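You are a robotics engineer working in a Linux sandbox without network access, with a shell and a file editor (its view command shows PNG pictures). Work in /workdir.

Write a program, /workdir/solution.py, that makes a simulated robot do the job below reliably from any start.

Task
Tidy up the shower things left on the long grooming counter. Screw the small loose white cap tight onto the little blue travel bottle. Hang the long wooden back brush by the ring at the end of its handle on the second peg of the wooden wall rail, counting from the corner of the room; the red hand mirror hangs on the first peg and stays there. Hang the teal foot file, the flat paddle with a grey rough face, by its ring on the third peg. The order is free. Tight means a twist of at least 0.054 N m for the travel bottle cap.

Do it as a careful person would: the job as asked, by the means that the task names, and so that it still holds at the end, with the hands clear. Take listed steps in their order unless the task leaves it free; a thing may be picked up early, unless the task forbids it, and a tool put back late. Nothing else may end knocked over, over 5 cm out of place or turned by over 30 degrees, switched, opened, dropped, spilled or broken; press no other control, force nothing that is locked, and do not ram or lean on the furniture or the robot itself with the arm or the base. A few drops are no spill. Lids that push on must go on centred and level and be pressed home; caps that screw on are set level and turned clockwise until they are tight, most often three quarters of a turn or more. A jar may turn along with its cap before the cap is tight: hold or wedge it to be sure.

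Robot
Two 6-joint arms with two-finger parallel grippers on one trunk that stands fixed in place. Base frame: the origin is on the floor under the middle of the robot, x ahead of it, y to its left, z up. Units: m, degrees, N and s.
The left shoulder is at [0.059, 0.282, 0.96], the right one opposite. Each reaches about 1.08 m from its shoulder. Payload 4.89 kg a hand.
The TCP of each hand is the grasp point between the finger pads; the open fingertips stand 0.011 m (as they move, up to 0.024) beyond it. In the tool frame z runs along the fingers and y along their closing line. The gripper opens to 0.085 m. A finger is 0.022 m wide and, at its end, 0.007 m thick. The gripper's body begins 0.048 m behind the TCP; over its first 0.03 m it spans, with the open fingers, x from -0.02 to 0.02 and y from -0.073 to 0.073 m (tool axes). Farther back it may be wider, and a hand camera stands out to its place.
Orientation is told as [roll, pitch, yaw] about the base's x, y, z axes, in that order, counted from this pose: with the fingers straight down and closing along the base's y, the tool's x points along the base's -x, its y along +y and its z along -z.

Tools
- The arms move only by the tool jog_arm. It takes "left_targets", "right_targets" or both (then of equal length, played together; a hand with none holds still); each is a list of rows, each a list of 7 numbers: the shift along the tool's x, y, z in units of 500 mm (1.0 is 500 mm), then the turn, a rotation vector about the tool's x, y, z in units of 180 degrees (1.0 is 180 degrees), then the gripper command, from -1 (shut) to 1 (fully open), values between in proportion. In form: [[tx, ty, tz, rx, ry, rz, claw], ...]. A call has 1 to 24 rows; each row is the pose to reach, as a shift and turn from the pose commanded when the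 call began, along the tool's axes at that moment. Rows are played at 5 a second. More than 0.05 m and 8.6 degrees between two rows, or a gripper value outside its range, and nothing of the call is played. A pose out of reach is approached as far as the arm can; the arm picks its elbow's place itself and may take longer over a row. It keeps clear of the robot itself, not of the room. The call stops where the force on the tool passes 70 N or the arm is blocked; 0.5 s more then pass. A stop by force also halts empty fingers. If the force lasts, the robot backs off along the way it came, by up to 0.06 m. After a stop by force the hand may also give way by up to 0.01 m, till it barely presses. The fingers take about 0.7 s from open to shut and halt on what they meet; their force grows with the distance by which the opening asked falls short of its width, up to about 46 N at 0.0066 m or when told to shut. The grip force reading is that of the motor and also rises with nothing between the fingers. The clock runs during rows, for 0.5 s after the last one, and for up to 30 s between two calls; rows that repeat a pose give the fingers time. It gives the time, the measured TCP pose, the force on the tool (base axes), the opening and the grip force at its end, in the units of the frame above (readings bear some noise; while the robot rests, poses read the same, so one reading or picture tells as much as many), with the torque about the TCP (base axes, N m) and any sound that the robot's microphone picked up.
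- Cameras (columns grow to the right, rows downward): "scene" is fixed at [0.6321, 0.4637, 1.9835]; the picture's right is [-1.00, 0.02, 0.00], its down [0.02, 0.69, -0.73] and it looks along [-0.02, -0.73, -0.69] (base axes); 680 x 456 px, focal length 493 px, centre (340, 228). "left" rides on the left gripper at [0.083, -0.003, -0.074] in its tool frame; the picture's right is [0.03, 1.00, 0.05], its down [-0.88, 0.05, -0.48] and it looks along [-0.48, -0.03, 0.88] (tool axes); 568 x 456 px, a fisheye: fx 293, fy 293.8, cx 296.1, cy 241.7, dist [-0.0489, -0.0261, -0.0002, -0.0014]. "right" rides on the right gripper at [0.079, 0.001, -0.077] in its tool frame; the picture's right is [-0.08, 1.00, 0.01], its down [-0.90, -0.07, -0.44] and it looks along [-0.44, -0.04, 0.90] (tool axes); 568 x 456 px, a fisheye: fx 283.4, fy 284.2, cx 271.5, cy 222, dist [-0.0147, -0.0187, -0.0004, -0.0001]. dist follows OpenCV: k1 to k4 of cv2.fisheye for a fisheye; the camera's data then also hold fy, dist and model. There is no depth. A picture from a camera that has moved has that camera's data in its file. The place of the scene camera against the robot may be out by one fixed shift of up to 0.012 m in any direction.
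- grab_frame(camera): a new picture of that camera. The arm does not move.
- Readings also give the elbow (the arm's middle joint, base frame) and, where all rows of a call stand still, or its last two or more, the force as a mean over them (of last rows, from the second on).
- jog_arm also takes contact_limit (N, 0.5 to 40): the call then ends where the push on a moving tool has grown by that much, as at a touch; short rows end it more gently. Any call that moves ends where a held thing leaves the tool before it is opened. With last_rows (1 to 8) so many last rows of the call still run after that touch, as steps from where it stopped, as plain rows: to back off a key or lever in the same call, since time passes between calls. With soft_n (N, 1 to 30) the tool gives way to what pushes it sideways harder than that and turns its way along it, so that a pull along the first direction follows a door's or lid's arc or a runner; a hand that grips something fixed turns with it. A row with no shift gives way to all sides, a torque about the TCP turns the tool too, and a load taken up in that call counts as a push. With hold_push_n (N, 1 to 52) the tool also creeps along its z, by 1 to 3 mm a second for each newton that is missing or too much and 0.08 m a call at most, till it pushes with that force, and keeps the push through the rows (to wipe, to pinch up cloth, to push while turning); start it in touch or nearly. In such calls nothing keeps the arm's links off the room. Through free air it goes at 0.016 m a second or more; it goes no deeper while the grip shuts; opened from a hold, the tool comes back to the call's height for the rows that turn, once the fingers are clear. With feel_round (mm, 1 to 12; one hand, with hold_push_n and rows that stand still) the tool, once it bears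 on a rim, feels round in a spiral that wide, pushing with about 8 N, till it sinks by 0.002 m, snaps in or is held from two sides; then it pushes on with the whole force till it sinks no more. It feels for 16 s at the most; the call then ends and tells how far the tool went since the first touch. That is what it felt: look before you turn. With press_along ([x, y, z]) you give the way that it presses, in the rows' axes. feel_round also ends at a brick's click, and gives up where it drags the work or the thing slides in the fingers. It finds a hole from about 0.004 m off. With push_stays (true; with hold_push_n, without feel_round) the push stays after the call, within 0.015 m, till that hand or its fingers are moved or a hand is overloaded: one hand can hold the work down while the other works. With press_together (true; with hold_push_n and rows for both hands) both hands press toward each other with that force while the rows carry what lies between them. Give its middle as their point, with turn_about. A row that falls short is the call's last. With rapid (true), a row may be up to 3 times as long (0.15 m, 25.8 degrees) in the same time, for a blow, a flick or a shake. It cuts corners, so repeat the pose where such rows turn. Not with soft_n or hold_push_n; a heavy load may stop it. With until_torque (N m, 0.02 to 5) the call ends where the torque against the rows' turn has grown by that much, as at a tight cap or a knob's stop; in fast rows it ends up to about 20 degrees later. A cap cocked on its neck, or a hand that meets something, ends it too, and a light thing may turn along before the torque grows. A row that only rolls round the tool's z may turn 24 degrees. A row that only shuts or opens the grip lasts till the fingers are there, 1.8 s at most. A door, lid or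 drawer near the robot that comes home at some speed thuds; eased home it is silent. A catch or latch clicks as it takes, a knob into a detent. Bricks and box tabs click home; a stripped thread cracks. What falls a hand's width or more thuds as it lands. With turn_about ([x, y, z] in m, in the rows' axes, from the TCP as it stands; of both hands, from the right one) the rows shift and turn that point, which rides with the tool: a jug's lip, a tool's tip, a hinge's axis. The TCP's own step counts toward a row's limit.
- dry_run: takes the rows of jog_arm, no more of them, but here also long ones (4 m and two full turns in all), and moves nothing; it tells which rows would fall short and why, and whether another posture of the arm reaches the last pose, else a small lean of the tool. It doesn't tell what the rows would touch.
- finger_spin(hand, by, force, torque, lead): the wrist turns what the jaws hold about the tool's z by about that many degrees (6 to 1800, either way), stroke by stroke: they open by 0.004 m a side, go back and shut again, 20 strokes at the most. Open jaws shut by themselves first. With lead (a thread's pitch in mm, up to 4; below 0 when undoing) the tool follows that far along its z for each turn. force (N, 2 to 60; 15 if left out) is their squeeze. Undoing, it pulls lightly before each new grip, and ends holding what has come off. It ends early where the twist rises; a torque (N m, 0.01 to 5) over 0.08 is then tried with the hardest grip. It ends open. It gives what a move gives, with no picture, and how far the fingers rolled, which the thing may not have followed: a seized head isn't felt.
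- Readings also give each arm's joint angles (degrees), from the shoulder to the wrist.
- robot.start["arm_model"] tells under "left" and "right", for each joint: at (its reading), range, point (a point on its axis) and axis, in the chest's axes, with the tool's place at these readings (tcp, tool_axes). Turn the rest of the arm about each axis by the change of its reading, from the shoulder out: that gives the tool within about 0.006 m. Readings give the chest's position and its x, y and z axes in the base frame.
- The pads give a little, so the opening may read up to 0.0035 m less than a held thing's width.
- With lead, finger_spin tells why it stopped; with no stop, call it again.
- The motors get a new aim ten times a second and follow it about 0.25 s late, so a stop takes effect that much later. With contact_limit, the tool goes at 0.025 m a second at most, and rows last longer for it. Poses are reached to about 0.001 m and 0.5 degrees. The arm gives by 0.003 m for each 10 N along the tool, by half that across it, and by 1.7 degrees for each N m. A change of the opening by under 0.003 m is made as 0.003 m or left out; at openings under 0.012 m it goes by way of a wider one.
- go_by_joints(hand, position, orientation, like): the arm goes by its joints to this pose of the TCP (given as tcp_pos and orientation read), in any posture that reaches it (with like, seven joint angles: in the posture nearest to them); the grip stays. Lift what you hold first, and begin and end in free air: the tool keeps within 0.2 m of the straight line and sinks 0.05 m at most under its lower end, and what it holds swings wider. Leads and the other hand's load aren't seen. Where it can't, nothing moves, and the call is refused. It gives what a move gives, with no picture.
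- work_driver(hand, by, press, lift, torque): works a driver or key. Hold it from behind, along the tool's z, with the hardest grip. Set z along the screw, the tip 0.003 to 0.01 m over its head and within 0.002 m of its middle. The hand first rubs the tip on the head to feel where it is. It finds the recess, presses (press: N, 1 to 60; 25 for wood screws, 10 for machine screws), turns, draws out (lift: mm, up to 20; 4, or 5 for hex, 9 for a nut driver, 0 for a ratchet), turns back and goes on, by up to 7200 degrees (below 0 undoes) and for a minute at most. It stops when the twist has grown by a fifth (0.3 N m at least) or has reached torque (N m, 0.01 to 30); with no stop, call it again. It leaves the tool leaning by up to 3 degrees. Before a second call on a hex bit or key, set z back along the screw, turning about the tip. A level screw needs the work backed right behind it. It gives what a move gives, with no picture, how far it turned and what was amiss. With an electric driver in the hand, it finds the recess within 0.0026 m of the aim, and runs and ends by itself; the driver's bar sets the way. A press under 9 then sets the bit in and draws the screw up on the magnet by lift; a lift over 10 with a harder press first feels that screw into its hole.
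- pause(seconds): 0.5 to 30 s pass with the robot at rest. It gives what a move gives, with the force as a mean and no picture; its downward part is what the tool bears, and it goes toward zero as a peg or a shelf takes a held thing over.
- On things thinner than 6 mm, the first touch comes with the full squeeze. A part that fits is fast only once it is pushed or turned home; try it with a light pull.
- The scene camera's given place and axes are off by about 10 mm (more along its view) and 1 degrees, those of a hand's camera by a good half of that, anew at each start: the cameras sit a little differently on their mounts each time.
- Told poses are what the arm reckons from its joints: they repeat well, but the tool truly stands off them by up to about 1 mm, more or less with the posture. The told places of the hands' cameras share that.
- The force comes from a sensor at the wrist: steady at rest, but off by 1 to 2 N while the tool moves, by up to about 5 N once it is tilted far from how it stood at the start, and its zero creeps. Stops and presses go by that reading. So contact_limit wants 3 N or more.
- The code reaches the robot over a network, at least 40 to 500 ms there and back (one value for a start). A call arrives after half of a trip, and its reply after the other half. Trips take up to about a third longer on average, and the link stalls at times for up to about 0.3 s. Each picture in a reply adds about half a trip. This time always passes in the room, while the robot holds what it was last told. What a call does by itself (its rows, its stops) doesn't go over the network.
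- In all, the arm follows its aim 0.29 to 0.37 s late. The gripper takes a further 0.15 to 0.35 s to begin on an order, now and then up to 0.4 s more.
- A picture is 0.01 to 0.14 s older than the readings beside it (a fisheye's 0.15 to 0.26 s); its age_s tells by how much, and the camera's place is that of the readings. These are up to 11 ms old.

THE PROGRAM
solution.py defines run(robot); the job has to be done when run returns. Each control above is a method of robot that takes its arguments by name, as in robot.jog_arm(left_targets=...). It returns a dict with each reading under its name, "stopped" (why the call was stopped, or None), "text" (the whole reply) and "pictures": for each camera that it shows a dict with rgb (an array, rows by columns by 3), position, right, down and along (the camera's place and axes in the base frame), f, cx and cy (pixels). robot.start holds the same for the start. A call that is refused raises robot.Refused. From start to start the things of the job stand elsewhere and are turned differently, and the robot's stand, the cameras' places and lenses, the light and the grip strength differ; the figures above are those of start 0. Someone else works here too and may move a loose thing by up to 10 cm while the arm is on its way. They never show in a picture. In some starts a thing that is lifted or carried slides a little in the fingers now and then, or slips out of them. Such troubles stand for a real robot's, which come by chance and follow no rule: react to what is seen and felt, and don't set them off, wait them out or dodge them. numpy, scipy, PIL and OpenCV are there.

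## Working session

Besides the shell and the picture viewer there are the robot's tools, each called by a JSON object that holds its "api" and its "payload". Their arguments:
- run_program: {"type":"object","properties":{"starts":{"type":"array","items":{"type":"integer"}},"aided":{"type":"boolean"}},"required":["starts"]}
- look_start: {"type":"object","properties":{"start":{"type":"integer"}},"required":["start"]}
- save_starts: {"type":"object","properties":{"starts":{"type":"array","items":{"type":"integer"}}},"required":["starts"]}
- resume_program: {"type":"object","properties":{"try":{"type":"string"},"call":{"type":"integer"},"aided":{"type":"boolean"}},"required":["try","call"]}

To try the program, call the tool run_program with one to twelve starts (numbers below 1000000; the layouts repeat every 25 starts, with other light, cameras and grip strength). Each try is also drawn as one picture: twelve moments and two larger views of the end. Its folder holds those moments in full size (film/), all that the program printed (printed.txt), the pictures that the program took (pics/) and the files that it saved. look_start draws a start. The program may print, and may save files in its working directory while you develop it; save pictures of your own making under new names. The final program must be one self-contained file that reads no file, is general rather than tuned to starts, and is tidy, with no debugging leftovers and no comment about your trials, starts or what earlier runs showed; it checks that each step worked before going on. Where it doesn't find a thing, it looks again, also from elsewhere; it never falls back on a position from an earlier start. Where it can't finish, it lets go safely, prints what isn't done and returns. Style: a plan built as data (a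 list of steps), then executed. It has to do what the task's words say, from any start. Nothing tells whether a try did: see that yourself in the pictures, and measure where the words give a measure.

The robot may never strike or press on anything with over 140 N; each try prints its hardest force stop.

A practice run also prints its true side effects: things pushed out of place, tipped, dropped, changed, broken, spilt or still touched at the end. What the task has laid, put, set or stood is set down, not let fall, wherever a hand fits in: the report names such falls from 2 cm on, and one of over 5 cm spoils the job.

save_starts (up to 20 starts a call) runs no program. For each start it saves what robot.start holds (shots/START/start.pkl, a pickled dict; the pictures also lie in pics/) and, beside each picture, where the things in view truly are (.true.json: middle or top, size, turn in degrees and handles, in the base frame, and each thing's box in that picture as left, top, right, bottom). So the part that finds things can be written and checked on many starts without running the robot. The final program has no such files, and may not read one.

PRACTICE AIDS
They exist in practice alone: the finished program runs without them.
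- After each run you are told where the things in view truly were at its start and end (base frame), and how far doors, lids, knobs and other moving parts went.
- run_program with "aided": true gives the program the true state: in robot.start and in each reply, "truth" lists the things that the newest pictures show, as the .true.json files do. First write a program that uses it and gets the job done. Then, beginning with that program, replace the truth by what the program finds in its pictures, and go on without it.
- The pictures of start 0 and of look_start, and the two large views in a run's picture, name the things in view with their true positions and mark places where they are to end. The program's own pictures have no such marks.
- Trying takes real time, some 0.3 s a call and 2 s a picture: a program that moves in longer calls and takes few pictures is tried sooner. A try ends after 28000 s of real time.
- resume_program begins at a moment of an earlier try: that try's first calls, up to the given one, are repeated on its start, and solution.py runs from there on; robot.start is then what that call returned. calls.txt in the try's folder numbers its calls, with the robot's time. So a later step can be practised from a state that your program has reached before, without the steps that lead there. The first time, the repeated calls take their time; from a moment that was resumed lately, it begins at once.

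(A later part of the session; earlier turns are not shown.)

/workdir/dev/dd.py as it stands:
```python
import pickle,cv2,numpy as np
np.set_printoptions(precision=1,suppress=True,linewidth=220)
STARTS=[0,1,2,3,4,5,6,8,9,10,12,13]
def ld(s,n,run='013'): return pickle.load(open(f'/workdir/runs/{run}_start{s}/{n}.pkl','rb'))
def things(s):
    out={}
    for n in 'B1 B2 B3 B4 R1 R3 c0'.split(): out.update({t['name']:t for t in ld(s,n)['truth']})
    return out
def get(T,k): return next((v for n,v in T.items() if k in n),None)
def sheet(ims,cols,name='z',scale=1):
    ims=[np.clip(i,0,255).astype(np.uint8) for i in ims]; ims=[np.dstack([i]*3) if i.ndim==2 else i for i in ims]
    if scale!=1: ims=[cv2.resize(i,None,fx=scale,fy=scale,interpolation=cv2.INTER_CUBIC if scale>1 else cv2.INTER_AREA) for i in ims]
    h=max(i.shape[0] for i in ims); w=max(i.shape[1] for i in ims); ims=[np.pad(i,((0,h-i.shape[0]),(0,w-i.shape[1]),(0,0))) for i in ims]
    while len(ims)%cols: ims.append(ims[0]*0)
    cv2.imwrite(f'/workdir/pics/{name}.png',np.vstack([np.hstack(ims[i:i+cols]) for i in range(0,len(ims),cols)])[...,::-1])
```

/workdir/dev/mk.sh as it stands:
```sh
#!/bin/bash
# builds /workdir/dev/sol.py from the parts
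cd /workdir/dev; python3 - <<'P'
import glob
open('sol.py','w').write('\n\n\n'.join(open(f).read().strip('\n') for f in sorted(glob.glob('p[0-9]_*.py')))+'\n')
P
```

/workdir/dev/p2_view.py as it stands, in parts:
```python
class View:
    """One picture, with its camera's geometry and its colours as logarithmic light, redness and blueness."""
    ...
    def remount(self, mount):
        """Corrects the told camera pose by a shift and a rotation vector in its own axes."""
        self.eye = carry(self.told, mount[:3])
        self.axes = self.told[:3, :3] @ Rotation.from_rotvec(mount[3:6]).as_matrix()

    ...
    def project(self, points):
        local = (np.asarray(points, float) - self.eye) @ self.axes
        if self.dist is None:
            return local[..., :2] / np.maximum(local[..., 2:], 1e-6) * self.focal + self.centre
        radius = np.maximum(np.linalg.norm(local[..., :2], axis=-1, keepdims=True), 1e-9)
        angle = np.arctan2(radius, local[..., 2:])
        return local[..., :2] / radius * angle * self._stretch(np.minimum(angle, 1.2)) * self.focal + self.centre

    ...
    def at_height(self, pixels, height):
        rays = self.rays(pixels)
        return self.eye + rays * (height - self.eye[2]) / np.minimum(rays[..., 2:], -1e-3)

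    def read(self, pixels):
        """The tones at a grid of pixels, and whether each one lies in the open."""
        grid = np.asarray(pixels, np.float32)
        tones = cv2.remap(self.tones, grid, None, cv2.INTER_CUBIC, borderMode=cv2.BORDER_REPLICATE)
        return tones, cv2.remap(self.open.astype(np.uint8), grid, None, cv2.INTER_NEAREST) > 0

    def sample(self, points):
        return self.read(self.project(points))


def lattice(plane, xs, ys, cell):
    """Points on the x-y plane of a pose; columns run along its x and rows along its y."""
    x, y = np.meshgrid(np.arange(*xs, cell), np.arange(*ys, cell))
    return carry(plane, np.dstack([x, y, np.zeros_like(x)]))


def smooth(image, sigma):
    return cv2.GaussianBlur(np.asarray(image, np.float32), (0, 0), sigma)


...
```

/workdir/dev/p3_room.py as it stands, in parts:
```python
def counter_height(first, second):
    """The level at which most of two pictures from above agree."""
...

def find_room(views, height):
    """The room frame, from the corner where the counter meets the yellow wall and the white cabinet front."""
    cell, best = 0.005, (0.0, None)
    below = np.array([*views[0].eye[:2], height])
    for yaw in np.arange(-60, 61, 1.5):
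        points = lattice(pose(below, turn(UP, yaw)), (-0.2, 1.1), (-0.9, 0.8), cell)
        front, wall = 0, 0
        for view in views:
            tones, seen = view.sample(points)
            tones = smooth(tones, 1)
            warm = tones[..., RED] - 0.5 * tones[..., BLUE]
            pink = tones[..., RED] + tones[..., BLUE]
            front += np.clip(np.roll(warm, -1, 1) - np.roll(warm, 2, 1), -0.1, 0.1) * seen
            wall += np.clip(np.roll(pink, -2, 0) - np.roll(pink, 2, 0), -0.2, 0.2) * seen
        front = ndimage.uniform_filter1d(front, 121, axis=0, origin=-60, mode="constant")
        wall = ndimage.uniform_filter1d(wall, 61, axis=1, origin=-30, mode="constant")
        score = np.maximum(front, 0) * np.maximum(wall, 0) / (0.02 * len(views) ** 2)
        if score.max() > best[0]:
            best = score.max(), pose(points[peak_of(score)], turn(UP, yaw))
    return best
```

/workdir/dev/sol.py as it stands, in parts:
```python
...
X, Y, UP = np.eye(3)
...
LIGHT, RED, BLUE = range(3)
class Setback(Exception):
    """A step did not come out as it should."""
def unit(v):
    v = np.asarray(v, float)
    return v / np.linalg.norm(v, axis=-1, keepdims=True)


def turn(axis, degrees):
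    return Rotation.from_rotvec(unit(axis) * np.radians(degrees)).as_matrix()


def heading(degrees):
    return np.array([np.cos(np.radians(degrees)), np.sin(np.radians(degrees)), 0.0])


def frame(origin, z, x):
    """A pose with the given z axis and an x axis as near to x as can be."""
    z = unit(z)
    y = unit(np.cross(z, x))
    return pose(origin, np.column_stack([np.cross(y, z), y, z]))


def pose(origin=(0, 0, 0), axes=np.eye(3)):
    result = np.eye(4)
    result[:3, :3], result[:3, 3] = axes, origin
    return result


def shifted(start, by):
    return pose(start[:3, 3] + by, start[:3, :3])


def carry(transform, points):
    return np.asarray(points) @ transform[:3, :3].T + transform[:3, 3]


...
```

```bash
cd /workdir/dev && python3 - <<'E'
s=open('p3_room.py').read()
s=s.replace('def find_room(views, height):','def find_room(views, height, yaws):').replace('for yaw in np.arange(-60, 61, 1.5):','for yaw in yaws:')
s=s.replace("    return best\n","""    if best[0] < 0.12:
        raise Setback("the counter's corner is not to be seen")
    return best[1]
""")
s+='''

class Calibration:
    """How the hand camera sits on its bracket, found from marks on the counter that several pictures share."""

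    def __init__(self, room):
        self.room, self.height, self.doubt = room, room[2, 3], 0.03
        self.mount = np.zeros(6)
        self.views, self.marks, self.pairs = [], [], []

    def add(self, view):
        points = lattice(self.room, (0.02, 0.42), (0.1, 0.9), 0.001)
        tones, seen = view.sample(points)
        light = tones[..., LIGHT] - smooth(tones[..., LIGHT], 20)
        keys, prints = cv2.SIFT_create(2500, contrastThreshold=0.012).detectAndCompute(
            np.clip(140 + 200 * light, 0, 255).astype(np.uint8), seen.astype(np.uint8))
        if len(keys) < 20:
            return
        spots = points[0, 0] + (np.array([key.pt for key in keys]) - 0.25) * 0.001 @ self.room[:3, :2].T
        for other, (their_pixels, their_spots, their_prints) in zip(self.views, self.marks):
            same = [(a.queryIdx, a.trainIdx) for a, b in cv2.BFMatcher().knnMatch(prints, their_prints, k=2)
                    if a.distance < 0.75 * b.distance
                    and np.linalg.norm(spots[a.queryIdx] - their_spots[a.trainIdx]) < 0.06]
            if len(same) > 10:
                ours, theirs = np.transpose(same)
                self.pairs.append((view, view.project(spots[ours]), other, their_pixels[theirs]))
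        self.views.append(view)
        self.marks.append((view.project(spots), spots, prints))

    def _misses(self, guess):
        for view in self.views:
            view.remount(guess)
        return np.concatenate([other.project(view.at_height(ours, guess[6])) - theirs
                               for view, ours, other, theirs in self.pairs])

    def solve(self):
        if len(self.pairs) < 3:
            raise Setback("the pictures of the counter share too few marks")
        guess = np.append(self.mount, self.height)
        expected, doubt = np.append(np.zeros(6), self.height), np.append(np.full(6, 0.015), self.doubt)
        for scale in (10, 3, 1, 0.5):
            guess = least_squares(lambda g: np.append(tempered(self._misses(g) / scale), (g - expected) / doubt),
                                  guess, x_scale=0.01, ftol=1e-5).x
        if np.median(np.abs(self._misses(guess))) > 1.5:
            raise Setback("the pictures of the counter do not agree")
        self.mount, self.height = guess[:6], guess[6]
'''
open('p3_room.py','w').write(s)
open('p2_view.py','a').write('''

def tempered(misses):
    """Misses, one to a row, shrunk so that the large ones count for little in a least-squares fit."""
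    squares = np.sum(misses ** 2, axis=-1, keepdims=True) + 1e-12
    return (misses * np.sqrt(np.log1p(squares) / squares)).ravel()
''')
E
./mk.sh; cat > t8.py <<'E'
from sol import *
from dd import *
import time
out={}
for s in STARTS:
    S=ld(s,'start'); room=S['room']; V=[View(S['start']['pictures']['right'],np.zeros(6)),View(ld(s,'A1')['pic'],np.zeros(6))]
    r=find_room(V,counter_height(*V),np.arange(-60,61,1.5)); t=time.time()
    C=Calibration(r); B=[View(ld(s,n)['pic'],np.zeros(6)) for n in 'B3 B2 B1 B4'.split()]
    for v in B: C.add(v)
    C.solve(); m=C._misses(np.append(C.mount,C.height)); dz=C.height-room[2,3]; m0=C.mount
    C.height,C.doubt=room[2,3],0.0002; C.solve()
    yaw=np.degrees(np.arctan2(r[1,0],r[0,0])); r=find_room(B,C.height,yaw+np.arange(-6,6.1,0.5)); d=np.linalg.inv(room)@r
    print(s,'dz %.1f'%(dz*1000),m0*1000,C.mount*1000,len(m),'%.2f'%np.median(abs(m)),d[:2,3]*1000,'%.1f'%np.degrees(d[1,0]),'%.1fs'%(time.time()-t))
    out[s]=dict(mount=C.mount,room=r)
    for n in 'bh fh o0 o1 o2 c0 c2'.split(): C.add(View(ld(s,n)['pic'],C.mount))
    C.solve(); print('      more',(C.mount-out[s]['mount'])*1000); out[s]['mount2']=C.mount
pickle.dump(out,open('cal.pkl','wb'))
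E
python3 t8.py
```

```text
0 dz -0.8 [  4.7   3.4 -13.8  -0.4  -9.8  -3. ] [  4.8   3.6 -15.4  -0.5  -9.7  -3.3] 227 0.32 [198.5   8.1] 1.2 1.9s
      more [-0.8 -0.3  1.2 -0.   1.6 -1.1]
1 dz 0.7 [-0.9 -0.7  6.3  6.8  0.4  2.9] [-0.8 -0.9  7.   6.7  0.1  3. ] 502 0.31 [-23.1   8.5] 0.0 2.2s
      more [ 0.2  0.  -1.  -0.1 -0.6  1.7]
2 dz 0.7 [ 2.2  3.2 -2.2 -2.2  3.3 -3.4] [ 2.2  3.1 -1.3 -2.4  2.9 -3.3] 369 0.39 [113.8  13.8] -2.5 2.1s
      more [ 0.   0.  -0.3  0.4 -0.7 -2.8]
3 dz 0.2 [ -1.4   1.1 -18.9  -7.1  13.7 -17.6] [ -1.4   1.1 -18.7  -7.1  13.6 -17.5] 907 0.18 [196.1   7.9] 0.4 1.8s
      more [ 0.  -0.3  1.  -0.2 -0.2  0.3]
4 dz 0.2 [-2.7 -0.1  1.6  1.7  6.6 -5.2] [-2.7 -0.1  1.7  1.7  6.5 -5.2] 695 0.27 [125.5  -1.1] 3.0 1.8s
      more [ 0.1 -0.3 -1.5 -0.9  0.3  0.5]
5 dz 4.4 [  1.3  -1.8  -4.4 -10.9  -5.5  -8.2] [  2.3  -2.9   1.9 -12.1  -9.4 -10. ] 350 0.48 [180.2  17.3] -2.6 2.0s
      more [-0.9  1.4 -3.7  3.5  4.   3.1]
6 dz 1.2 [-1.5  3.6  4.1 -8.7  3.3  5.9] [-1.5  3.4  4.7 -8.9  3.   5.9] 1293 0.22 [138.8   1.2] 4.3 1.9s
      more [-0.2 -0.3  0.6 -0.5  0.  -1.5]
8 dz -1.1 [ 5.1  3.3  2.7  1.1  2.9 -5.3] [ 5.   3.3  2.2  1.1  3.  -5.2] 1278 0.22 [148.  -1.] 3.7 2.0s
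      more [ 0.1 -0.   0.3  0.1 -0.5  0.3]
9 dz -1.4 [-2.5 -1.   0.5 -2.2 10.9  4.8] [-2.7 -0.9 -0.5 -2.1 11.3  4.7] 927 0.22 [132.8   2.6] 3.5 2.1s
      more [-0.4 -0.5 -0.2 -1.   0.7  0.3]
10 dz 0.6 [ 3.1 -4.1 -6.6 -0.8 -4.1  6.1] [ 3.  -4.2 -5.7 -0.8 -4.3  6.3] 303 0.32 [210.3  -1.1] 3.3 2.0s
      more [-0.6  0.1 -1.   0.3  1.9 -0.8]
12 dz 0.1 [-2.2 -1.  11.8 -7.8  4.3  1.9] [-2.1 -1.  11.9 -7.9  4.3  1.9] 504 0.30 [173.5  15. ] -3.7 2.2s
      more [-0.1 -0.4  0.1 -1.1  0.2  1.1]
13 dz 0.6 [-1.2 -1.4  6.3  3.3  1.9 -3.2] [-1.2 -1.5  6.7  3.3  1.8 -3.1] 1020 0.22 [331.9  15.8] 5.9 2.2s
      more [-0.2  0.3 -2.   0.2  1.2  0.4]
```

```bash
cd /workdir/dev && cat >> dd.py <<'E'
def views(s,names):
    import sol
    c=pickle.load(open('/workdir/dev/cal.pkl','rb'))[s]
    return [sol.View(ld(s,n)['pic'],c['mount2']) for n in names.split()]
E
cat > t9.py <<'E'
from sol import *
from dd import *
ims=[]
for s in (3,6,10):
    room=ld(s,'start')['room']; P=lattice(shifted(room,UP*0.007),(-0.03,0.6),(0,1.0),0.002)
    T=[v.sample(P) for v in views(s,'B1 B2 B3 B4')]
    m=sum(t*k[...,None] for t,k in T)/np.maximum(sum(k for t,k in T),1)[...,None]; m-=np.median(m[50:400,30:150],axis=(0,1))
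    ims+=[128+m[...,0]*120,128+m[...,1]*400,128+m[...,2]*300,128+(m[...,2]+m[...,1])*300,128+(m[...,2]-m[...,1])*200,sum(k for t,k in T)*60]
sheet(ims,6)
np.set_printoptions(precision=2)
for s in STARTS:
    T=things(s); v,=views(s,'B3'); room=ld(s,'start')['room']; P=lattice(room,(0.03,0.3),(0.1,0.7),0.004); t,k=v.sample(P); base=np.median(t[k],axis=0)
    f=lambda p:(v.sample(lattice(pose(p),(-0.003,0.003),(-0.003,0.003),0.001))[0].mean((0,1))-base)
    print(s,base,'brush',f(get(T,'back brush')['handles'][0]),'file',f(np.array(get(T,'foot file')['centre'])-0.04*heading(get(T,'foot file')['yaw'])),'cap',f(np.array(get(T,'bottle cap')['centre'])+UP*0.007),'bottle',f(np.array(get(T,'shampoo')['centre'])+UP*0.03))
E
python3 t9.py
```

```text
0 [ 5.1   0.14 -0.12] brush [ 0.07  0.02 -0.16] file [-0.1  -0.49  0.23] cap [ 0.41 -0.11  0.14] bottle [-1.11 -0.61  0.73]
1 [ 5.14  0.14 -0.25] brush [ 0.05  0.   -0.11] file [-0.25 -0.58  0.27] cap [ 0.32 -0.15  0.23] bottle [-0.41 -0.45  0.62]
2 [ 5.07  0.07 -0.16] brush [ 0.06  0.02 -0.25] file [-0.16 -0.64  0.22] cap [ 0.44 -0.15  0.18] bottle [-1.58 -0.6   0.72]
3 [ 5.07  0.08 -0.14] brush [ 0.01  0.01 -0.22] file [-0.18 -0.54  0.23] cap [ 0.35 -0.12  0.13] bottle [-0.96 -0.5   0.65]
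4 [ 5.22  0.18 -0.19] brush [ 0.02 -0.   -0.16] file [-0.3  -0.58  0.23] cap [ 0.35 -0.15  0.2 ] bottle [-0.84 -0.55  0.78]
5 [ 4.7   0.25 -0.16] brush [ 0.03  0.03 -0.3 ] file [-0.25 -0.64  0.19] cap [ 0.59 -0.2   0.13] bottle [-1.44 -0.59  0.7 ]
6 [ 4.78  0.13 -0.32] brush [ 0.07 -0.   -0.18] file [-0.27 -0.55  0.22] cap [ 0.58 -0.16  0.23] bottle [-0.34 -0.53  0.61]
8 [ 5.07  0.14 -0.23] brush [ 0.04 -0.01 -0.22] file [-0.35 -0.57  0.12] cap [ 0.41 -0.16  0.16] bottle [-1.32 -0.61  0.63]
9 [ 4.91  0.15 -0.17] brush [ 0.04  0.01 -0.17] file [-0.25 -0.57  0.23] cap [ 0.41 -0.14  0.18] bottle [-0.27 -0.57  0.6 ]
10 [ 4.94  0.21 -0.28] brush [-0.11  0.05 -0.21] file [-0.19 -0.54  0.24] cap [ 0.55 -0.14  0.18] bottle [-1.36 -0.65  0.82]
12 [ 4.84  0.14 -0.18] brush [ 0.07  0.03 -0.19] file [-0.31 -0.64  0.18] cap [ 0.53 -0.18  0.16] bottle [-1.3  -0.91  0.78]
13 [ 5.16  0.14 -0.34] brush [ 0.11 -0.   -0.15] file [-0.04 -0.45  0.26] cap [ 0.38 -0.14  0.26] bottle [-1.11 -0.49  0.73]
```

View /workdir/pics/z.png

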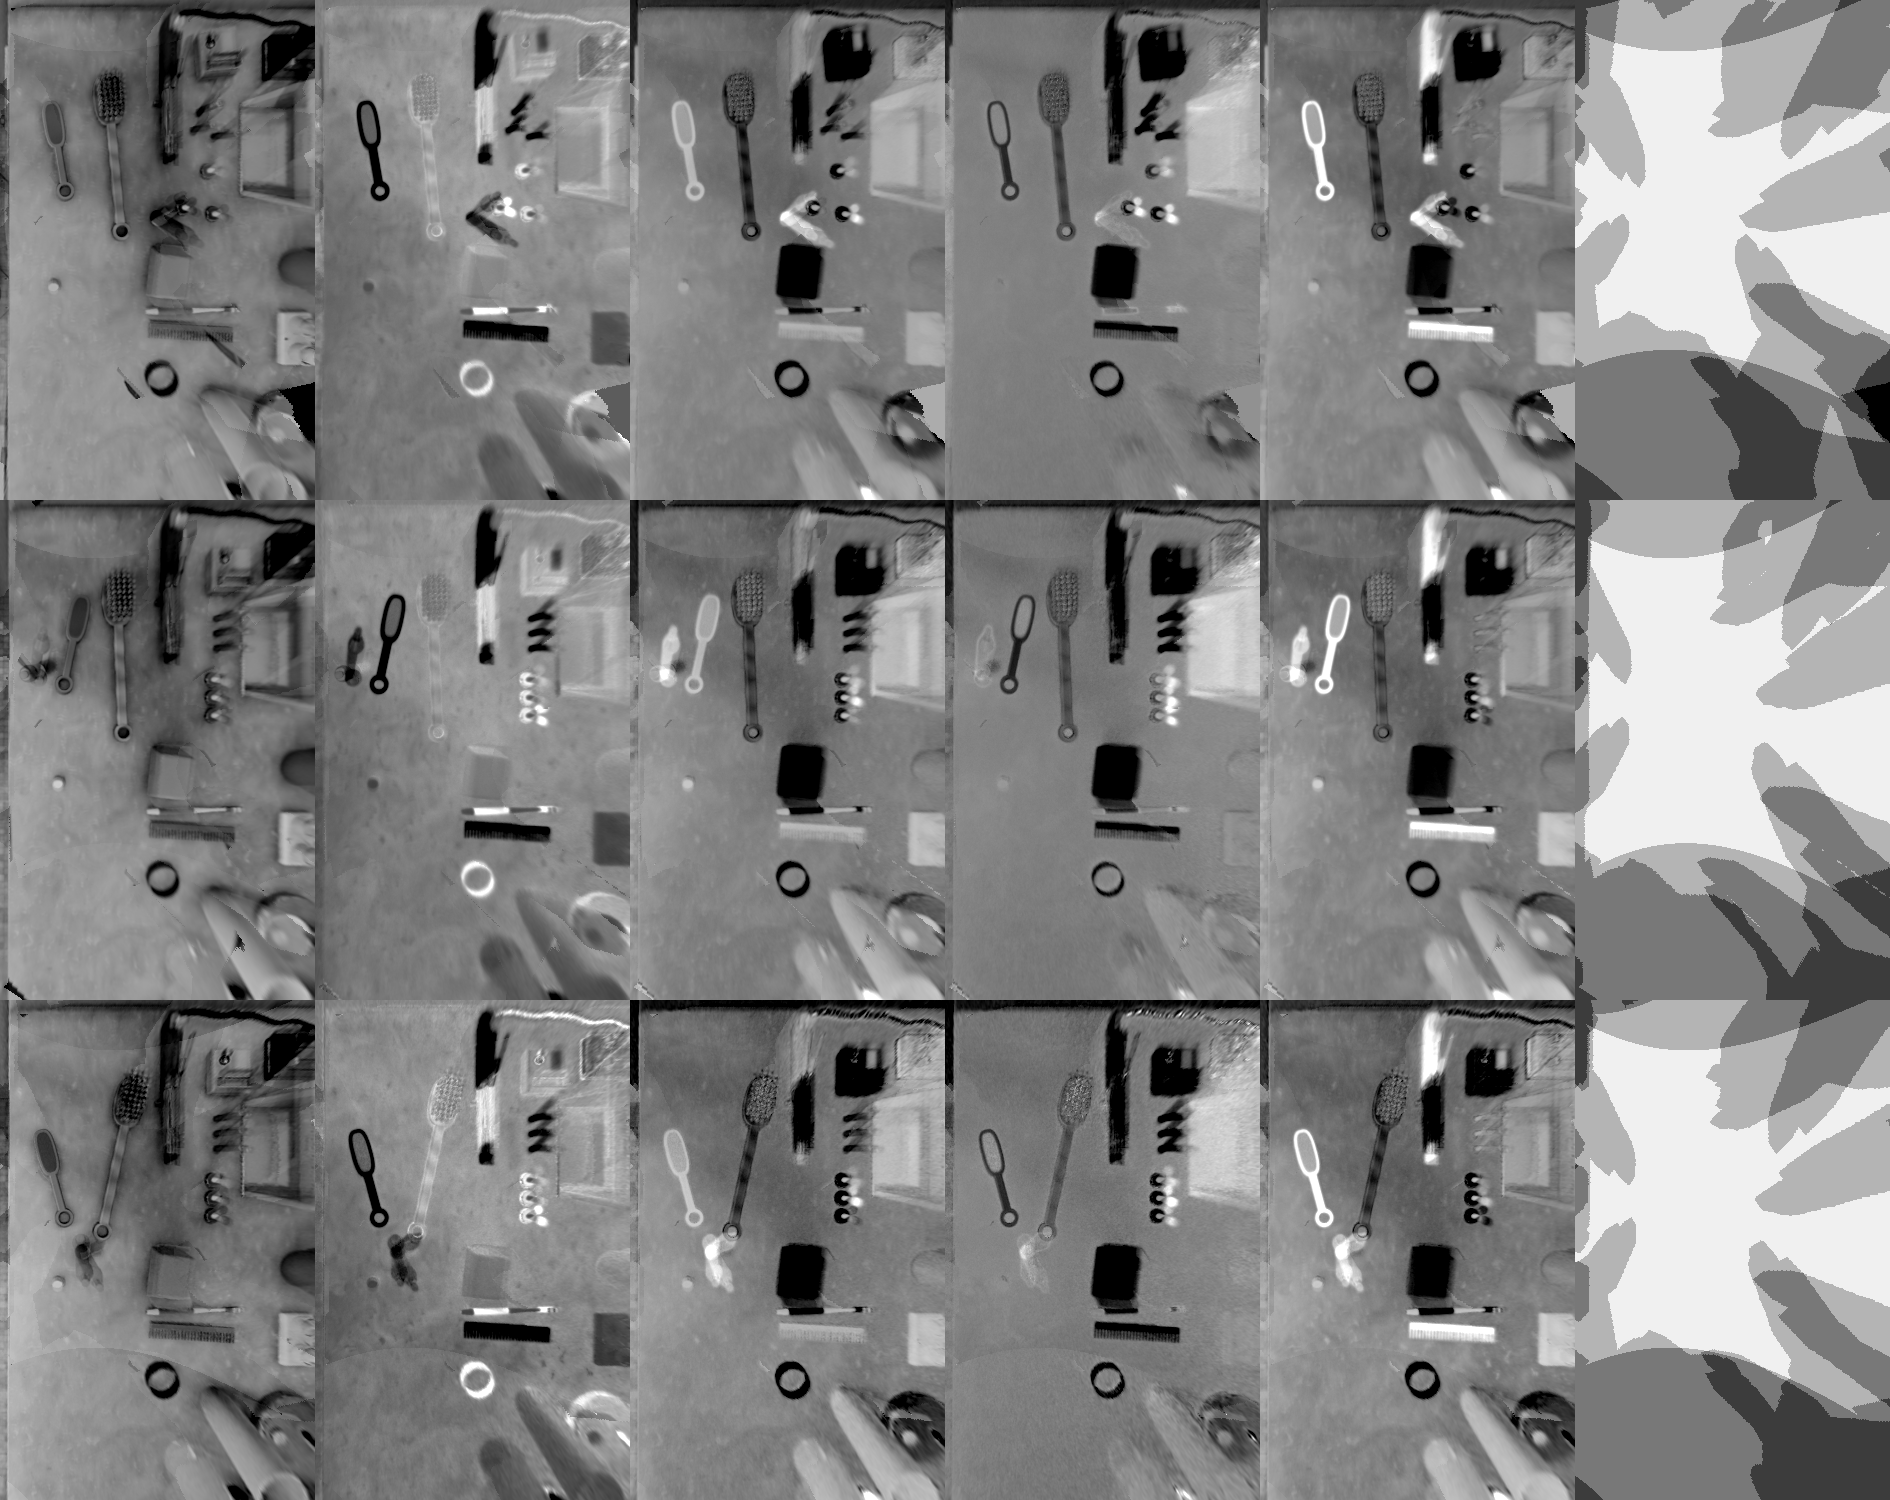

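```bash
cd /workdir/dev && cat > t9.py <<'E'
from sol import *
from dd import *
ims=[]
for s in (3,6,10,5,13):
    v,=views(s,'R2'); m=v.tones[40:220,170:490]-np.median(v.tones[180:250,330:450],axis=(0,1))
    ims+=[v.rgb[40:220,170:490],128+m[...,0]*120,64+m[...,1]*300,128+m[...,2]*250,128+(m[...,2]+m[...,1])*250]
sheet(ims,5,scale=1.2)
E
python3 t9.py
```

```text
(no output)
```

View /workdir/pics/z.png

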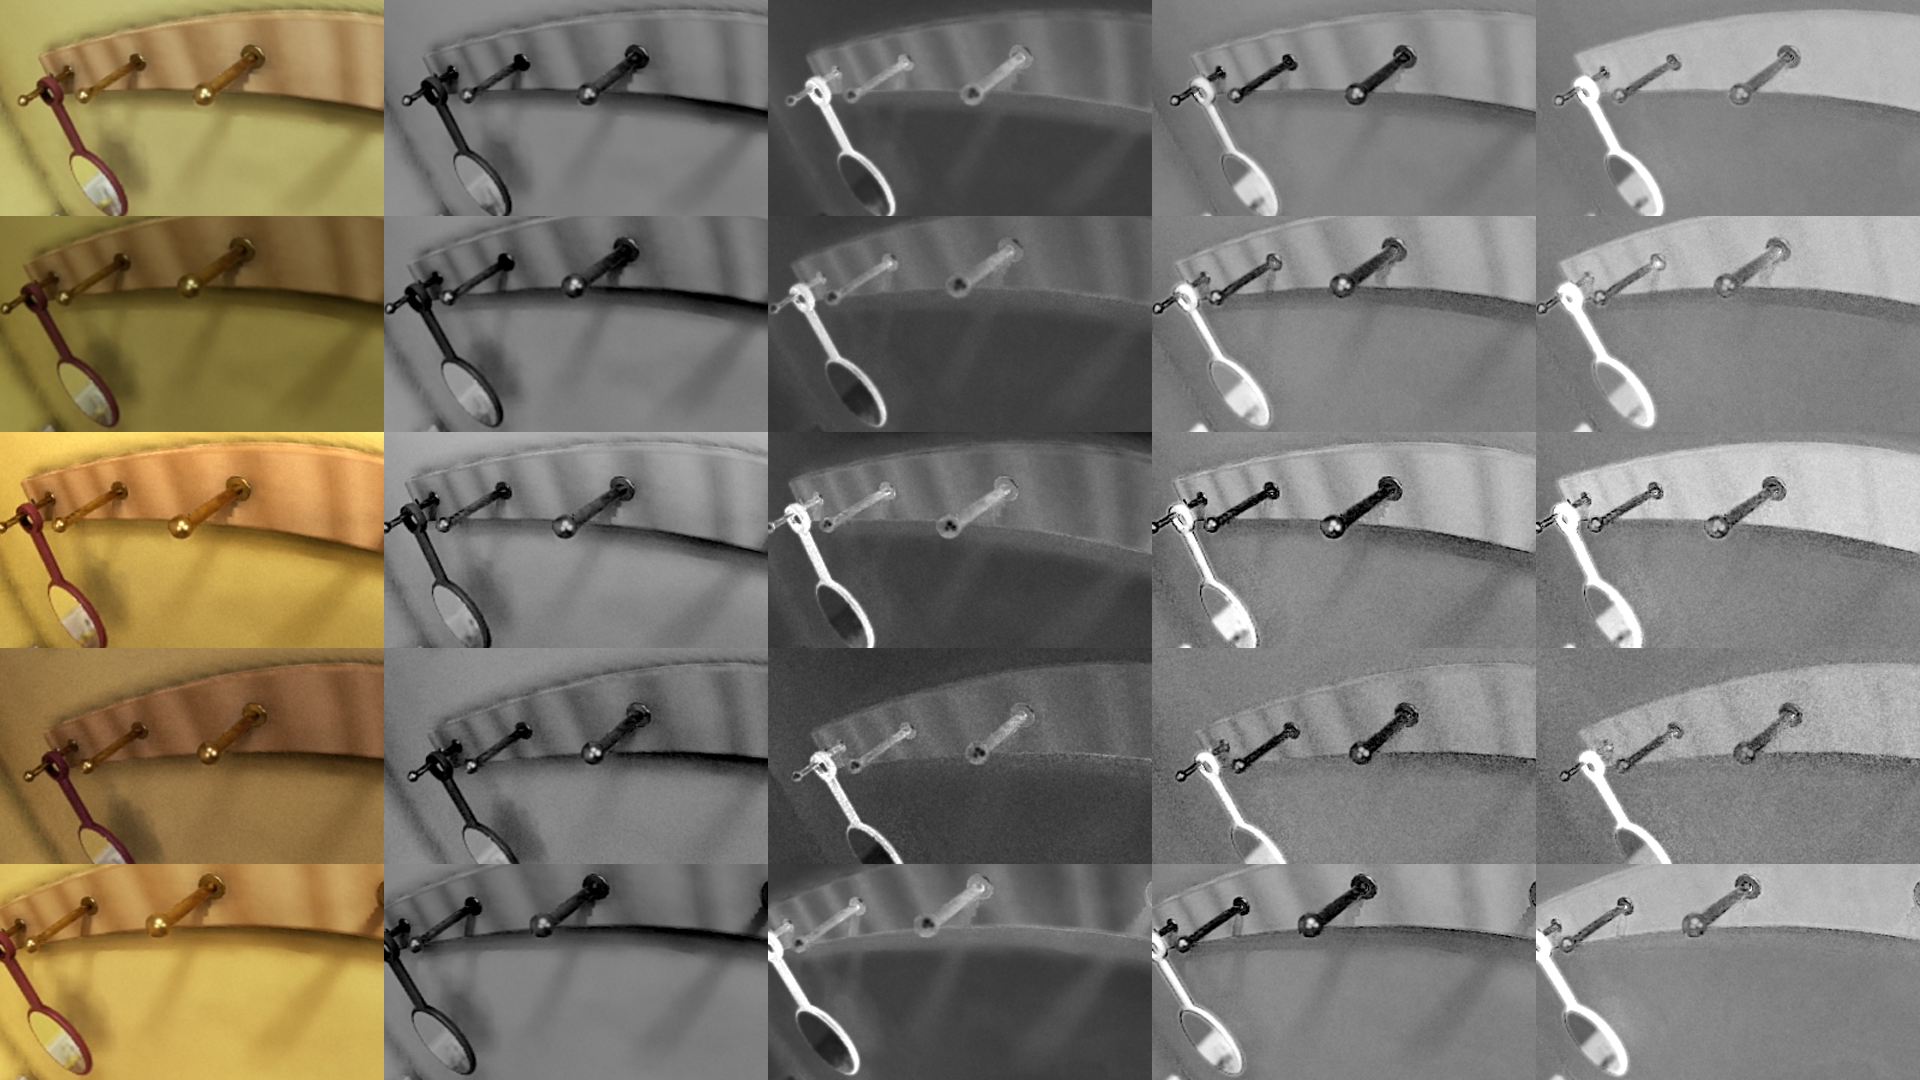

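```bash
cd /workdir/dev && cat > p4_shapes.py <<'E'
RING_OUTER, RING_INNER, HANDLE_THICKNESS = 0.018, 0.0115, 0.009
CAP_RADIUS, CAP_HEIGHT = 0.0102, 0.0135
BOTTLE_RADIUS, BOTTLE_SHOULDER, BOTTLE_HEIGHT = 0.015, 0.058, 0.081
PEG_LENGTH, PEG_RADIUS, BALL_RADIUS = 0.063, 0.004, 0.0062


def spokes(count):
    return np.array([heading(angle) for angle in np.arange(count) * 360 / count])


def handle_outline(eye, half_width, neck, end, head_half_width):
    """Outline of a flat thing with a ring at the origin and its head toward -x, as seen from eye."""
    round_ = spokes(48)
    outer = round_[round_[:, 0] > -0.75]
    points, outward = [outer * RING_OUTER, round_[::2] * RING_INNER], [outer, -round_[::2]]
    for side in (-Y, Y):
        for xs, half in ((np.linspace(0.022, neck - 0.006, 24), half_width),
                         (np.linspace(neck, end, 16)[5:-5], head_half_width)):
            points.append(np.outer(-xs, X) + side * half)
            outward.append(np.tile(side, (len(xs), 1)))
    points, outward = np.vstack(points), np.vstack(outward)
    side_seen = np.sum((eye - points) * outward, axis=1) > 0
    points[:, 2] = np.where(side_seen, -1, 1) * np.sign(eye[2]) * HANDLE_THICKNESS / 2
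    return points, outward


def turned_outline(eye, profile):
    """Outline of a round, upright thing with the given (radius, height) profile, as seen from above."""
    levels = np.vstack([np.linspace(a, b, 2 + int((b[1] - a[1]) / 0.003))[:-1]
                        for a, b in zip(profile, profile[1:])] + [profile[-1]])
    outward = np.tile(spokes(60), (len(levels), 1))
    radius, height = np.repeat(levels, 60, axis=0).T
    points = outward * radius[:, None] + UP * height[:, None]
    drop = eye[2] - levels[:, 1]
    cast = (points - eye)[:, :2] / (eye[2] - height)[:, None]
    clear = np.linalg.norm(cast[:, None] * drop[:, None] + eye[:2], axis=2) - levels[:, 0]
    keep = clear.min(axis=1) > -1e-5
    return points[keep], outward[keep]


def cap_outline(eye):
    return turned_outline(eye, [(CAP_RADIUS, 0), (CAP_RADIUS, CAP_HEIGHT)])


def bottle_outline(eye):
    """The foot and the shoulder only: the label and the thread make poor edges."""
    points, outward = turned_outline(eye, PROFILE)
    keep = (points[:, 2] < 0.008) | (np.abs(points[:, 2] - BOTTLE_SHOULDER) < 0.0085)
    return points[keep], outward[keep]


PROFILE = [(BOTTLE_RADIUS, 0), (BOTTLE_RADIUS, BOTTLE_SHOULDER), (0.008, 0.070), (0.008, BOTTLE_HEIGHT)]


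def peg_outline(eye):
    """Outline of a peg with its ball at the origin and its shaft toward -y."""
    around = spokes(32) @ frame((0, 0, 0), eye, Y)[:3, :3].T
    around = around[around @ unit(Y - unit(eye) * unit(eye)[1]) > -0.6]
    sides = np.repeat(unit([np.cross(eye, Y), np.cross(Y, eye)]), 14, axis=0)
    shaft = np.tile(np.outer(np.linspace(0.014, PEG_LENGTH - 0.012, 14), -Y), (2, 1))
    return np.vstack([around * BALL_RADIUS, shaft + sides * PEG_RADIUS]), np.vstack([around, sides])


@dataclass(frozen=True)
class Shape:
    """What a thing looks like: hue weighs the tones so that it stands out by about contrast."""
    name: str
    outline: object
    hue: tuple
    contrast: float
    circle: tuple = None
    length: float = 0.0


BRUSH = Shape("back brush", lambda eye: handle_outline(eye, 0.0098, 0.212, 0.318, 0.029),
              (0, -1, -1), 0.07, (RING_OUTER, HANDLE_THICKNESS), 0.318)
FILE = Shape("foot file", lambda eye: handle_outline(eye, 0.0083, 0.087, 0.183, 0.0205),
             (0, -1, 0), 0.2, (RING_OUTER, HANDLE_THICKNESS), 0.183)
CAP = Shape("cap", cap_outline, (0.25, -1, 1), 0.12, (CAP_RADIUS, CAP_HEIGHT))
BOTTLE = Shape("bottle", bottle_outline, (0, 0, 1), 0.4, (BOTTLE_RADIUS, BOTTLE_SHOULDER))
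PEG = Shape("peg", peg_outline, (-0.3, 1, -1), 0.25)


@dataclass
class Sighting:
    """Where a thing is, its size against its model, and the share of its outline that was found."""
    place: np.ndarray
    size: float = 1.0
    support: float = 0.0

    @property
    def point(self):
        return self.place[:3, 3]


def traced(view, shape, sighting):
    """The model's outline points, with their pixels and outward directions in a picture."""
    points, outward = shape.outline(carry(np.linalg.inv(sighting.place), view.eye) / sighting.size)
    pixels, beyond = view.project(carry(sighting.place, [points * sighting.size + outward * d for d in (0, 1e-4)]))
    return points, pixels, unit(beyond - pixels)


def edges_near(view, shape, pixels, normals, reach):
    """For each outline pixel the best edge within reach along its normal, its strength, and whether it is in view."""
    steps = np.arange(-reach - 1.5, reach + 1.6, 0.5)
    tones, seen = view.read(pixels[:, None] + normals[:, None] * steps[:, None])
    fall = ndimage.gaussian_filter1d(tones[:, :-4] - tones[:, 4:], 1, axis=1)
    slope = fall @ shape.hue if shape.hue else np.linalg.norm(fall * (0.6, 1, 1), axis=2)
    before, at, after = slope[:, :-2], slope[:, 1:-1], slope[:, 2:]
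    merit = np.tanh(at / (2 * shape.contrast)) * ((at >= before) & (at >= after))
    best = np.arange(len(pixels)), np.argmax(merit * (1 - 0.5 * (steps[3:-3] / reach) ** 2), axis=1)
    between = 0.25 * (after - before)[best] / np.maximum((2 * at - before - after)[best], 1e-6)
    found = pixels + normals * (steps[3:-3][best[1]] + np.clip(between, -0.25, 0.25))[:, None]
    return found, np.clip(3 * merit[best] - 0.4, 0, 1), seen[:, len(steps) // 2]


def fit(views, shape, guess, freedom, reaches=(6, 3, 2)):
    """Lays the model's outline on the pictures' edges.

    freedom holds how far the guess may be out: three shifts and three turns in its own axes, and its size.
    """
    def moved(change):
        shift, spin, growth = np.split(change[:7] * freedom, [3, 6])
        return Sighting(guess.place @ pose(shift, Rotation.from_rotvec(np.radians(spin)).as_matrix()),
                        guess.size * (1 + growth[0]))

    def misses(change):
        now = moved(change)
        return np.concatenate([np.sum((view.project(carry(now.place, points * now.size)) - found) * normals, axis=1)
                               for view, (points, _, normals), (found, _, _) in zip(views, traces, edges)]
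                              ) + 0.15 * change[7]

    change = np.zeros(8)
    for reach in reaches:
        traces = [traced(view, shape, moved(change)) for view in views]
        edges = [edges_near(view, shape, *trace[1:], reach) for view, trace in zip(views, traces)]
        seen = np.concatenate([edge[2] for edge in edges])
        weight = np.concatenate([edge[1] for edge in edges]) * seen
        change = least_squares(lambda c: np.append(weight * tempered(misses(c)[:, None] / (0.3 * reach)), c),
                               change, ftol=1e-3, max_nfev=12).x
    result = moved(change)
    result.support = np.sum(weight * (np.abs(misses(change)) < 1.3)) / max(seen.sum(), 0.6 * len(seen))
    return result


def circles_on(views, shape, points, cell):
    """The likeliest places on a lattice for the shape's round part."""
    radius, height = shape.circle
    span = np.arange(-int(radius / cell) - 3, int(radius / cell) + 4) * cell
    offsets = np.array(np.meshgrid(span, span))
    distance = np.hypot(*offsets) + 1e-9
    band = np.exp(-((distance - radius) / (0.7 * cell)) ** 2)
    score, count = 0, 0
    for view in views:
        tones, seen = view.sample(points + UP * height)
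        slopes = np.array(np.gradient(smooth(tones @ shape.hue, 0.7))[::-1])
        slopes *= seen / np.hypot(np.hypot(*slopes), shape.contrast / 2)
        score -= sum(cv2.filter2D(slope, -1, offset / distance * band) for slope, offset in zip(slopes, offsets))
        count += seen
    score /= band.sum() * np.maximum(count, 0.6 * len(views))
    peaks = (score == ndimage.maximum_filter(score, 9)) & (score > max(0.15, 0.5 * score.max()))
    return points[peaks][np.argsort(-score[peaks])[:10]]


def best_heading(views, shape, ring):
    """The pose of a flat thing whose ring is known, turned the way that its outline stands out most."""
    points, outward = shape.outline(UP)
    places = [pose(ring, turn(UP, yaw)) for yaw in np.arange(360)]
    inner, outer = (np.array([carry(place, points + outward * d) for place in places]) for d in (-0.003, 0.005))
    score = 0
    for view in views:
        (inside, seen), (outside, also) = view.sample(inner), view.sample(outer)
        score += np.sum(np.tanh((inside - outside) @ shape.hue / (2 * shape.contrast)) * (seen & also), axis=1)
    return places[np.argmax(score)]


def find_on_counter(views, shape, room, xs=(0.0, 0.6), ys=(0.02, 1.05)):
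    """The best sighting of a thing in a part of the counter, or None."""
    best = None
    for spot in circles_on(views, shape, lattice(room, xs, ys, 0.002), 0.002):
        place = best_heading(views, shape, spot + UP * HANDLE_THICKNESS / 2) if shape.length else pose(spot)
        found = fit(views, shape, Sighting(place), (0.01, 0.01, 0, 0, 0, 3 * bool(shape.length), 0.02))
        LOG.append(found.support)
        if found.support > (best.support if best else 0.0) and abs(found.size - 1) < 0.15:
            best = found
    return best
LOG = []
E
./mk.sh; cat >> dd.py <<'E'
def true_place(s,key):
    import sol
    t=get(things(s),key); c=np.array(t['centre']); c[2]=ld(s,'start')['room'][2,3]
    if 'brush' in key or 'file' in key:
        u=-sol.heading(t['yaw']); return sol.frame(c+u*(t['size'][0]/2-0.018)+sol.UP*0.0045,sol.UP,u)
    return sol.pose(c)
def overlay(v,shape,f,k=3,pad=12):
    import sol
    _,p,n=sol.traced(v,shape,f); lo=np.clip(p.min(0).astype(int)-pad,0,[560,450]); hi=np.maximum(p.max(0).astype(int)+pad,lo+5)
    im=cv2.resize(v.rgb[lo[1]:hi[1],lo[0]:hi[0]],None,fx=k,fy=k,interpolation=cv2.INTER_CUBIC)
    for q in (p-lo+0.5)*k-0.5: cv2.circle(im,(int(round(q[0])),int(round(q[1]))),1,(255,0,0),-1)
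    return im
E
cat > t10.py <<'E'
from sol import *
from dd import *
import time
for s in STARTS:
    room=ld(s,'start')['room']; V=views(s,'B1 B2 B3 B4'); out=[]
    t=time.time()
    for sh,key in ((BRUSH,'back brush'),(FILE,'foot file'),(CAP,'bottle cap'),(BOTTLE,'shampoo')):
        LOG.clear(); f=find_on_counter(V,sh,room,(-0.03,0.57)); T=true_place(s,key)
        out.append('none' if f is None else '%s %.3f %s'%((f.point-T[:3,3])[:2]*1000,f.size,['%.2f'%x for x in sorted(LOG)[::-1][:2]]))
    print(s,' | '.join(out),'%.1fs'%(time.time()-t))
E
python3 t10.py
```

```text
0 [ 0.7 -0.8] 0.982 ['0.85', '0.64'] | [-0.7 -0.9] 0.993 ['0.93', '0.45'] | [-0.8  0.3] 1.010 ['0.75', '0.65'] | [0.8 1.2] 0.975 ['0.43'] 2.8s
1 [-1.5  0. ] 0.983 ['0.71', '0.59'] | [-0.9 -0.4] 0.969 ['0.90', '0.36'] | [ 339.7 -456.1] 1.046 ['0.72', '0.71'] | [-1.1  1.5] 0.997 ['0.39'] 2.7s
2 [ 1.  -2.8] 0.961 ['0.76', '0.60'] | [-0.9 -1.7] 0.981 ['0.91', '0.43'] | [-0.9 -0.4] 1.029 ['0.67', '0.51'] | [-0.  -0.2] 0.995 ['0.42'] 2.3s
3 [-0.7 -0.5] 0.975 ['0.92', '0.64'] | [-0.8 -1.5] 0.985 ['0.99', '0.60'] | [-1.3 -0.2] 1.011 ['0.69', '0.59'] | [0.7 1.3] 0.986 ['0.60'] 2.7s
4 [ 0.2 -0.7] 0.980 ['0.89', '0.58'] | [ 0.5 -0.8] 0.979 ['0.93'] | [-0.5 -0.1] 1.019 ['0.70', '0.53'] | [-1.   0.4] 1.012 ['0.46'] 1.8s
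5 [0.6 0.7] 0.983 ['0.77', '0.62'] | [-0.3  0.9] 0.976 ['0.77', '0.40'] | [-0.4  1.2] 1.046 ['0.61', '0.56'] | [ 0.7 -3. ] 0.982 ['0.37'] 2.3s
6 [ 1.4 -0.6] 0.987 ['0.76', '0.60'] | [ 0.1 -1.2] 0.980 ['0.93', '0.38'] | [-0.4 -0.2] 1.030 ['0.66', '0.44'] | [-0.1 -0.9] 1.001 ['0.35'] 2.3s
8 [ 1.6 -0.7] 0.987 ['0.85', '0.59'] | [-0.3 -1.9] 0.998 ['0.98', '0.45'] | [-0.7  0. ] 0.992 ['0.78', '0.48'] | [-0.9 -0.3] 0.988 ['0.27'] 2.2s
9 [ 1.8 -0.6] 0.989 ['0.91', '0.58'] | [-0.3 -1.1] 0.990 ['0.98', '0.42'] | [-0.   0.8] 0.998 ['0.75', '0.46'] | [0.3 0.7] 0.993 ['0.73'] 2.3s
10 [-77.1 -19.9] 0.992 ['0.64', '0.49'] | [ 0.4 -0.9] 0.979 ['0.94', '0.41'] | [0.1 0.6] 1.028 ['0.68', '0.57'] | [0.1 0.7] 1.003 ['0.40'] 2.5s
12 [ -96.6 -134.4] 0.982 ['0.67', '0.43'] | [-0.6 -0.6] 0.982 ['0.91', '0.58'] | [-0.6  0.3] 1.012 ['0.80', '0.58'] | [-0.3 -0. ] 0.992 ['0.38'] 2.3s
13 [ 2.2 -1.4] 0.968 ['0.76', '0.49'] | [-0.4 -1.9] 0.966 ['0.77', '0.56'] | [-0.5 -0.4] 1.027 ['0.66', '0.51'] | [-0.7  0.7] 1.000 ['0.37'] 2.7s
```

```bash
cd /workdir/dev && cat > t9.py <<'E'
from sol import *
from dd import *
rows=[]
def grid(im,x0,y0,res,st=0.01):
    im=np.clip(im,0,255).astype(np.uint8); im=np.ascontiguousarray(np.dstack([im]*3) if im.ndim==2 else im)
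    for i in np.arange(0,im.shape[1],st/res): im[::4,int(i)]=(255,0,0); cv2.putText(im,str(round((i*res+x0)*1000)),(int(i),10),0,0.35,(255,0,0))
    for i in np.arange(0,im.shape[0],st/res): im[int(i),::4]=(255,0,0); cv2.putText(im,str(round((i*res+y0)*1000)),(0,int(i)),0,0.35,(255,0,0))
    return im
for sh,key,k in ((BRUSH,'back brush',500),(FILE,'foot file',250)):
    acc=0;cnt=0
    for s in STARTS:
        P=lattice(shifted(true_place(s,key),UP*0.003),(-0.33,0.03),(-0.04,0.04),0.0002)
        for v in views(s,'B3 B4 '+key[0]+'h'):
            t,ok=v.sample(P); h=t@sh.hue; acc=acc+(h-np.median(h[ok]))*ok; cnt=cnt+ok
    rows.append(grid(50+acc/cnt*k,-0.33,-0.04,0.0002)[:400,:1800])
ims=[]
for s in STARTS:
    T=true_place(s,'shampoo')
    for n in 'bh fh c0 c2'.split():
        v,=views(s,n); d=v.eye-T[:3,3]-UP*0.06
        P=lattice(frame(T[:3,3],-d*[1,1,0],np.cross(UP,d)),(-0.03,0.03),(-0.10,0.02),0.0002)
        if v.sample(P)[1].mean()>0.97: ims.append((d[2]/np.hypot(*d[:2])+np.linalg.norm(d)*3,grid(cv2.remap(v.rgb,v.project(P).astype(np.float32),None,cv2.INTER_CUBIC),-0.03,-0.1,0.0002)[:600,:300]))
ims.sort(key=lambda a:a[0]); rows.append(np.hstack([i for _,i in ims[:6]]))
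sheet([np.vstack(rows)],1)
E
python3 t9.py
```

```text
(no output)
```

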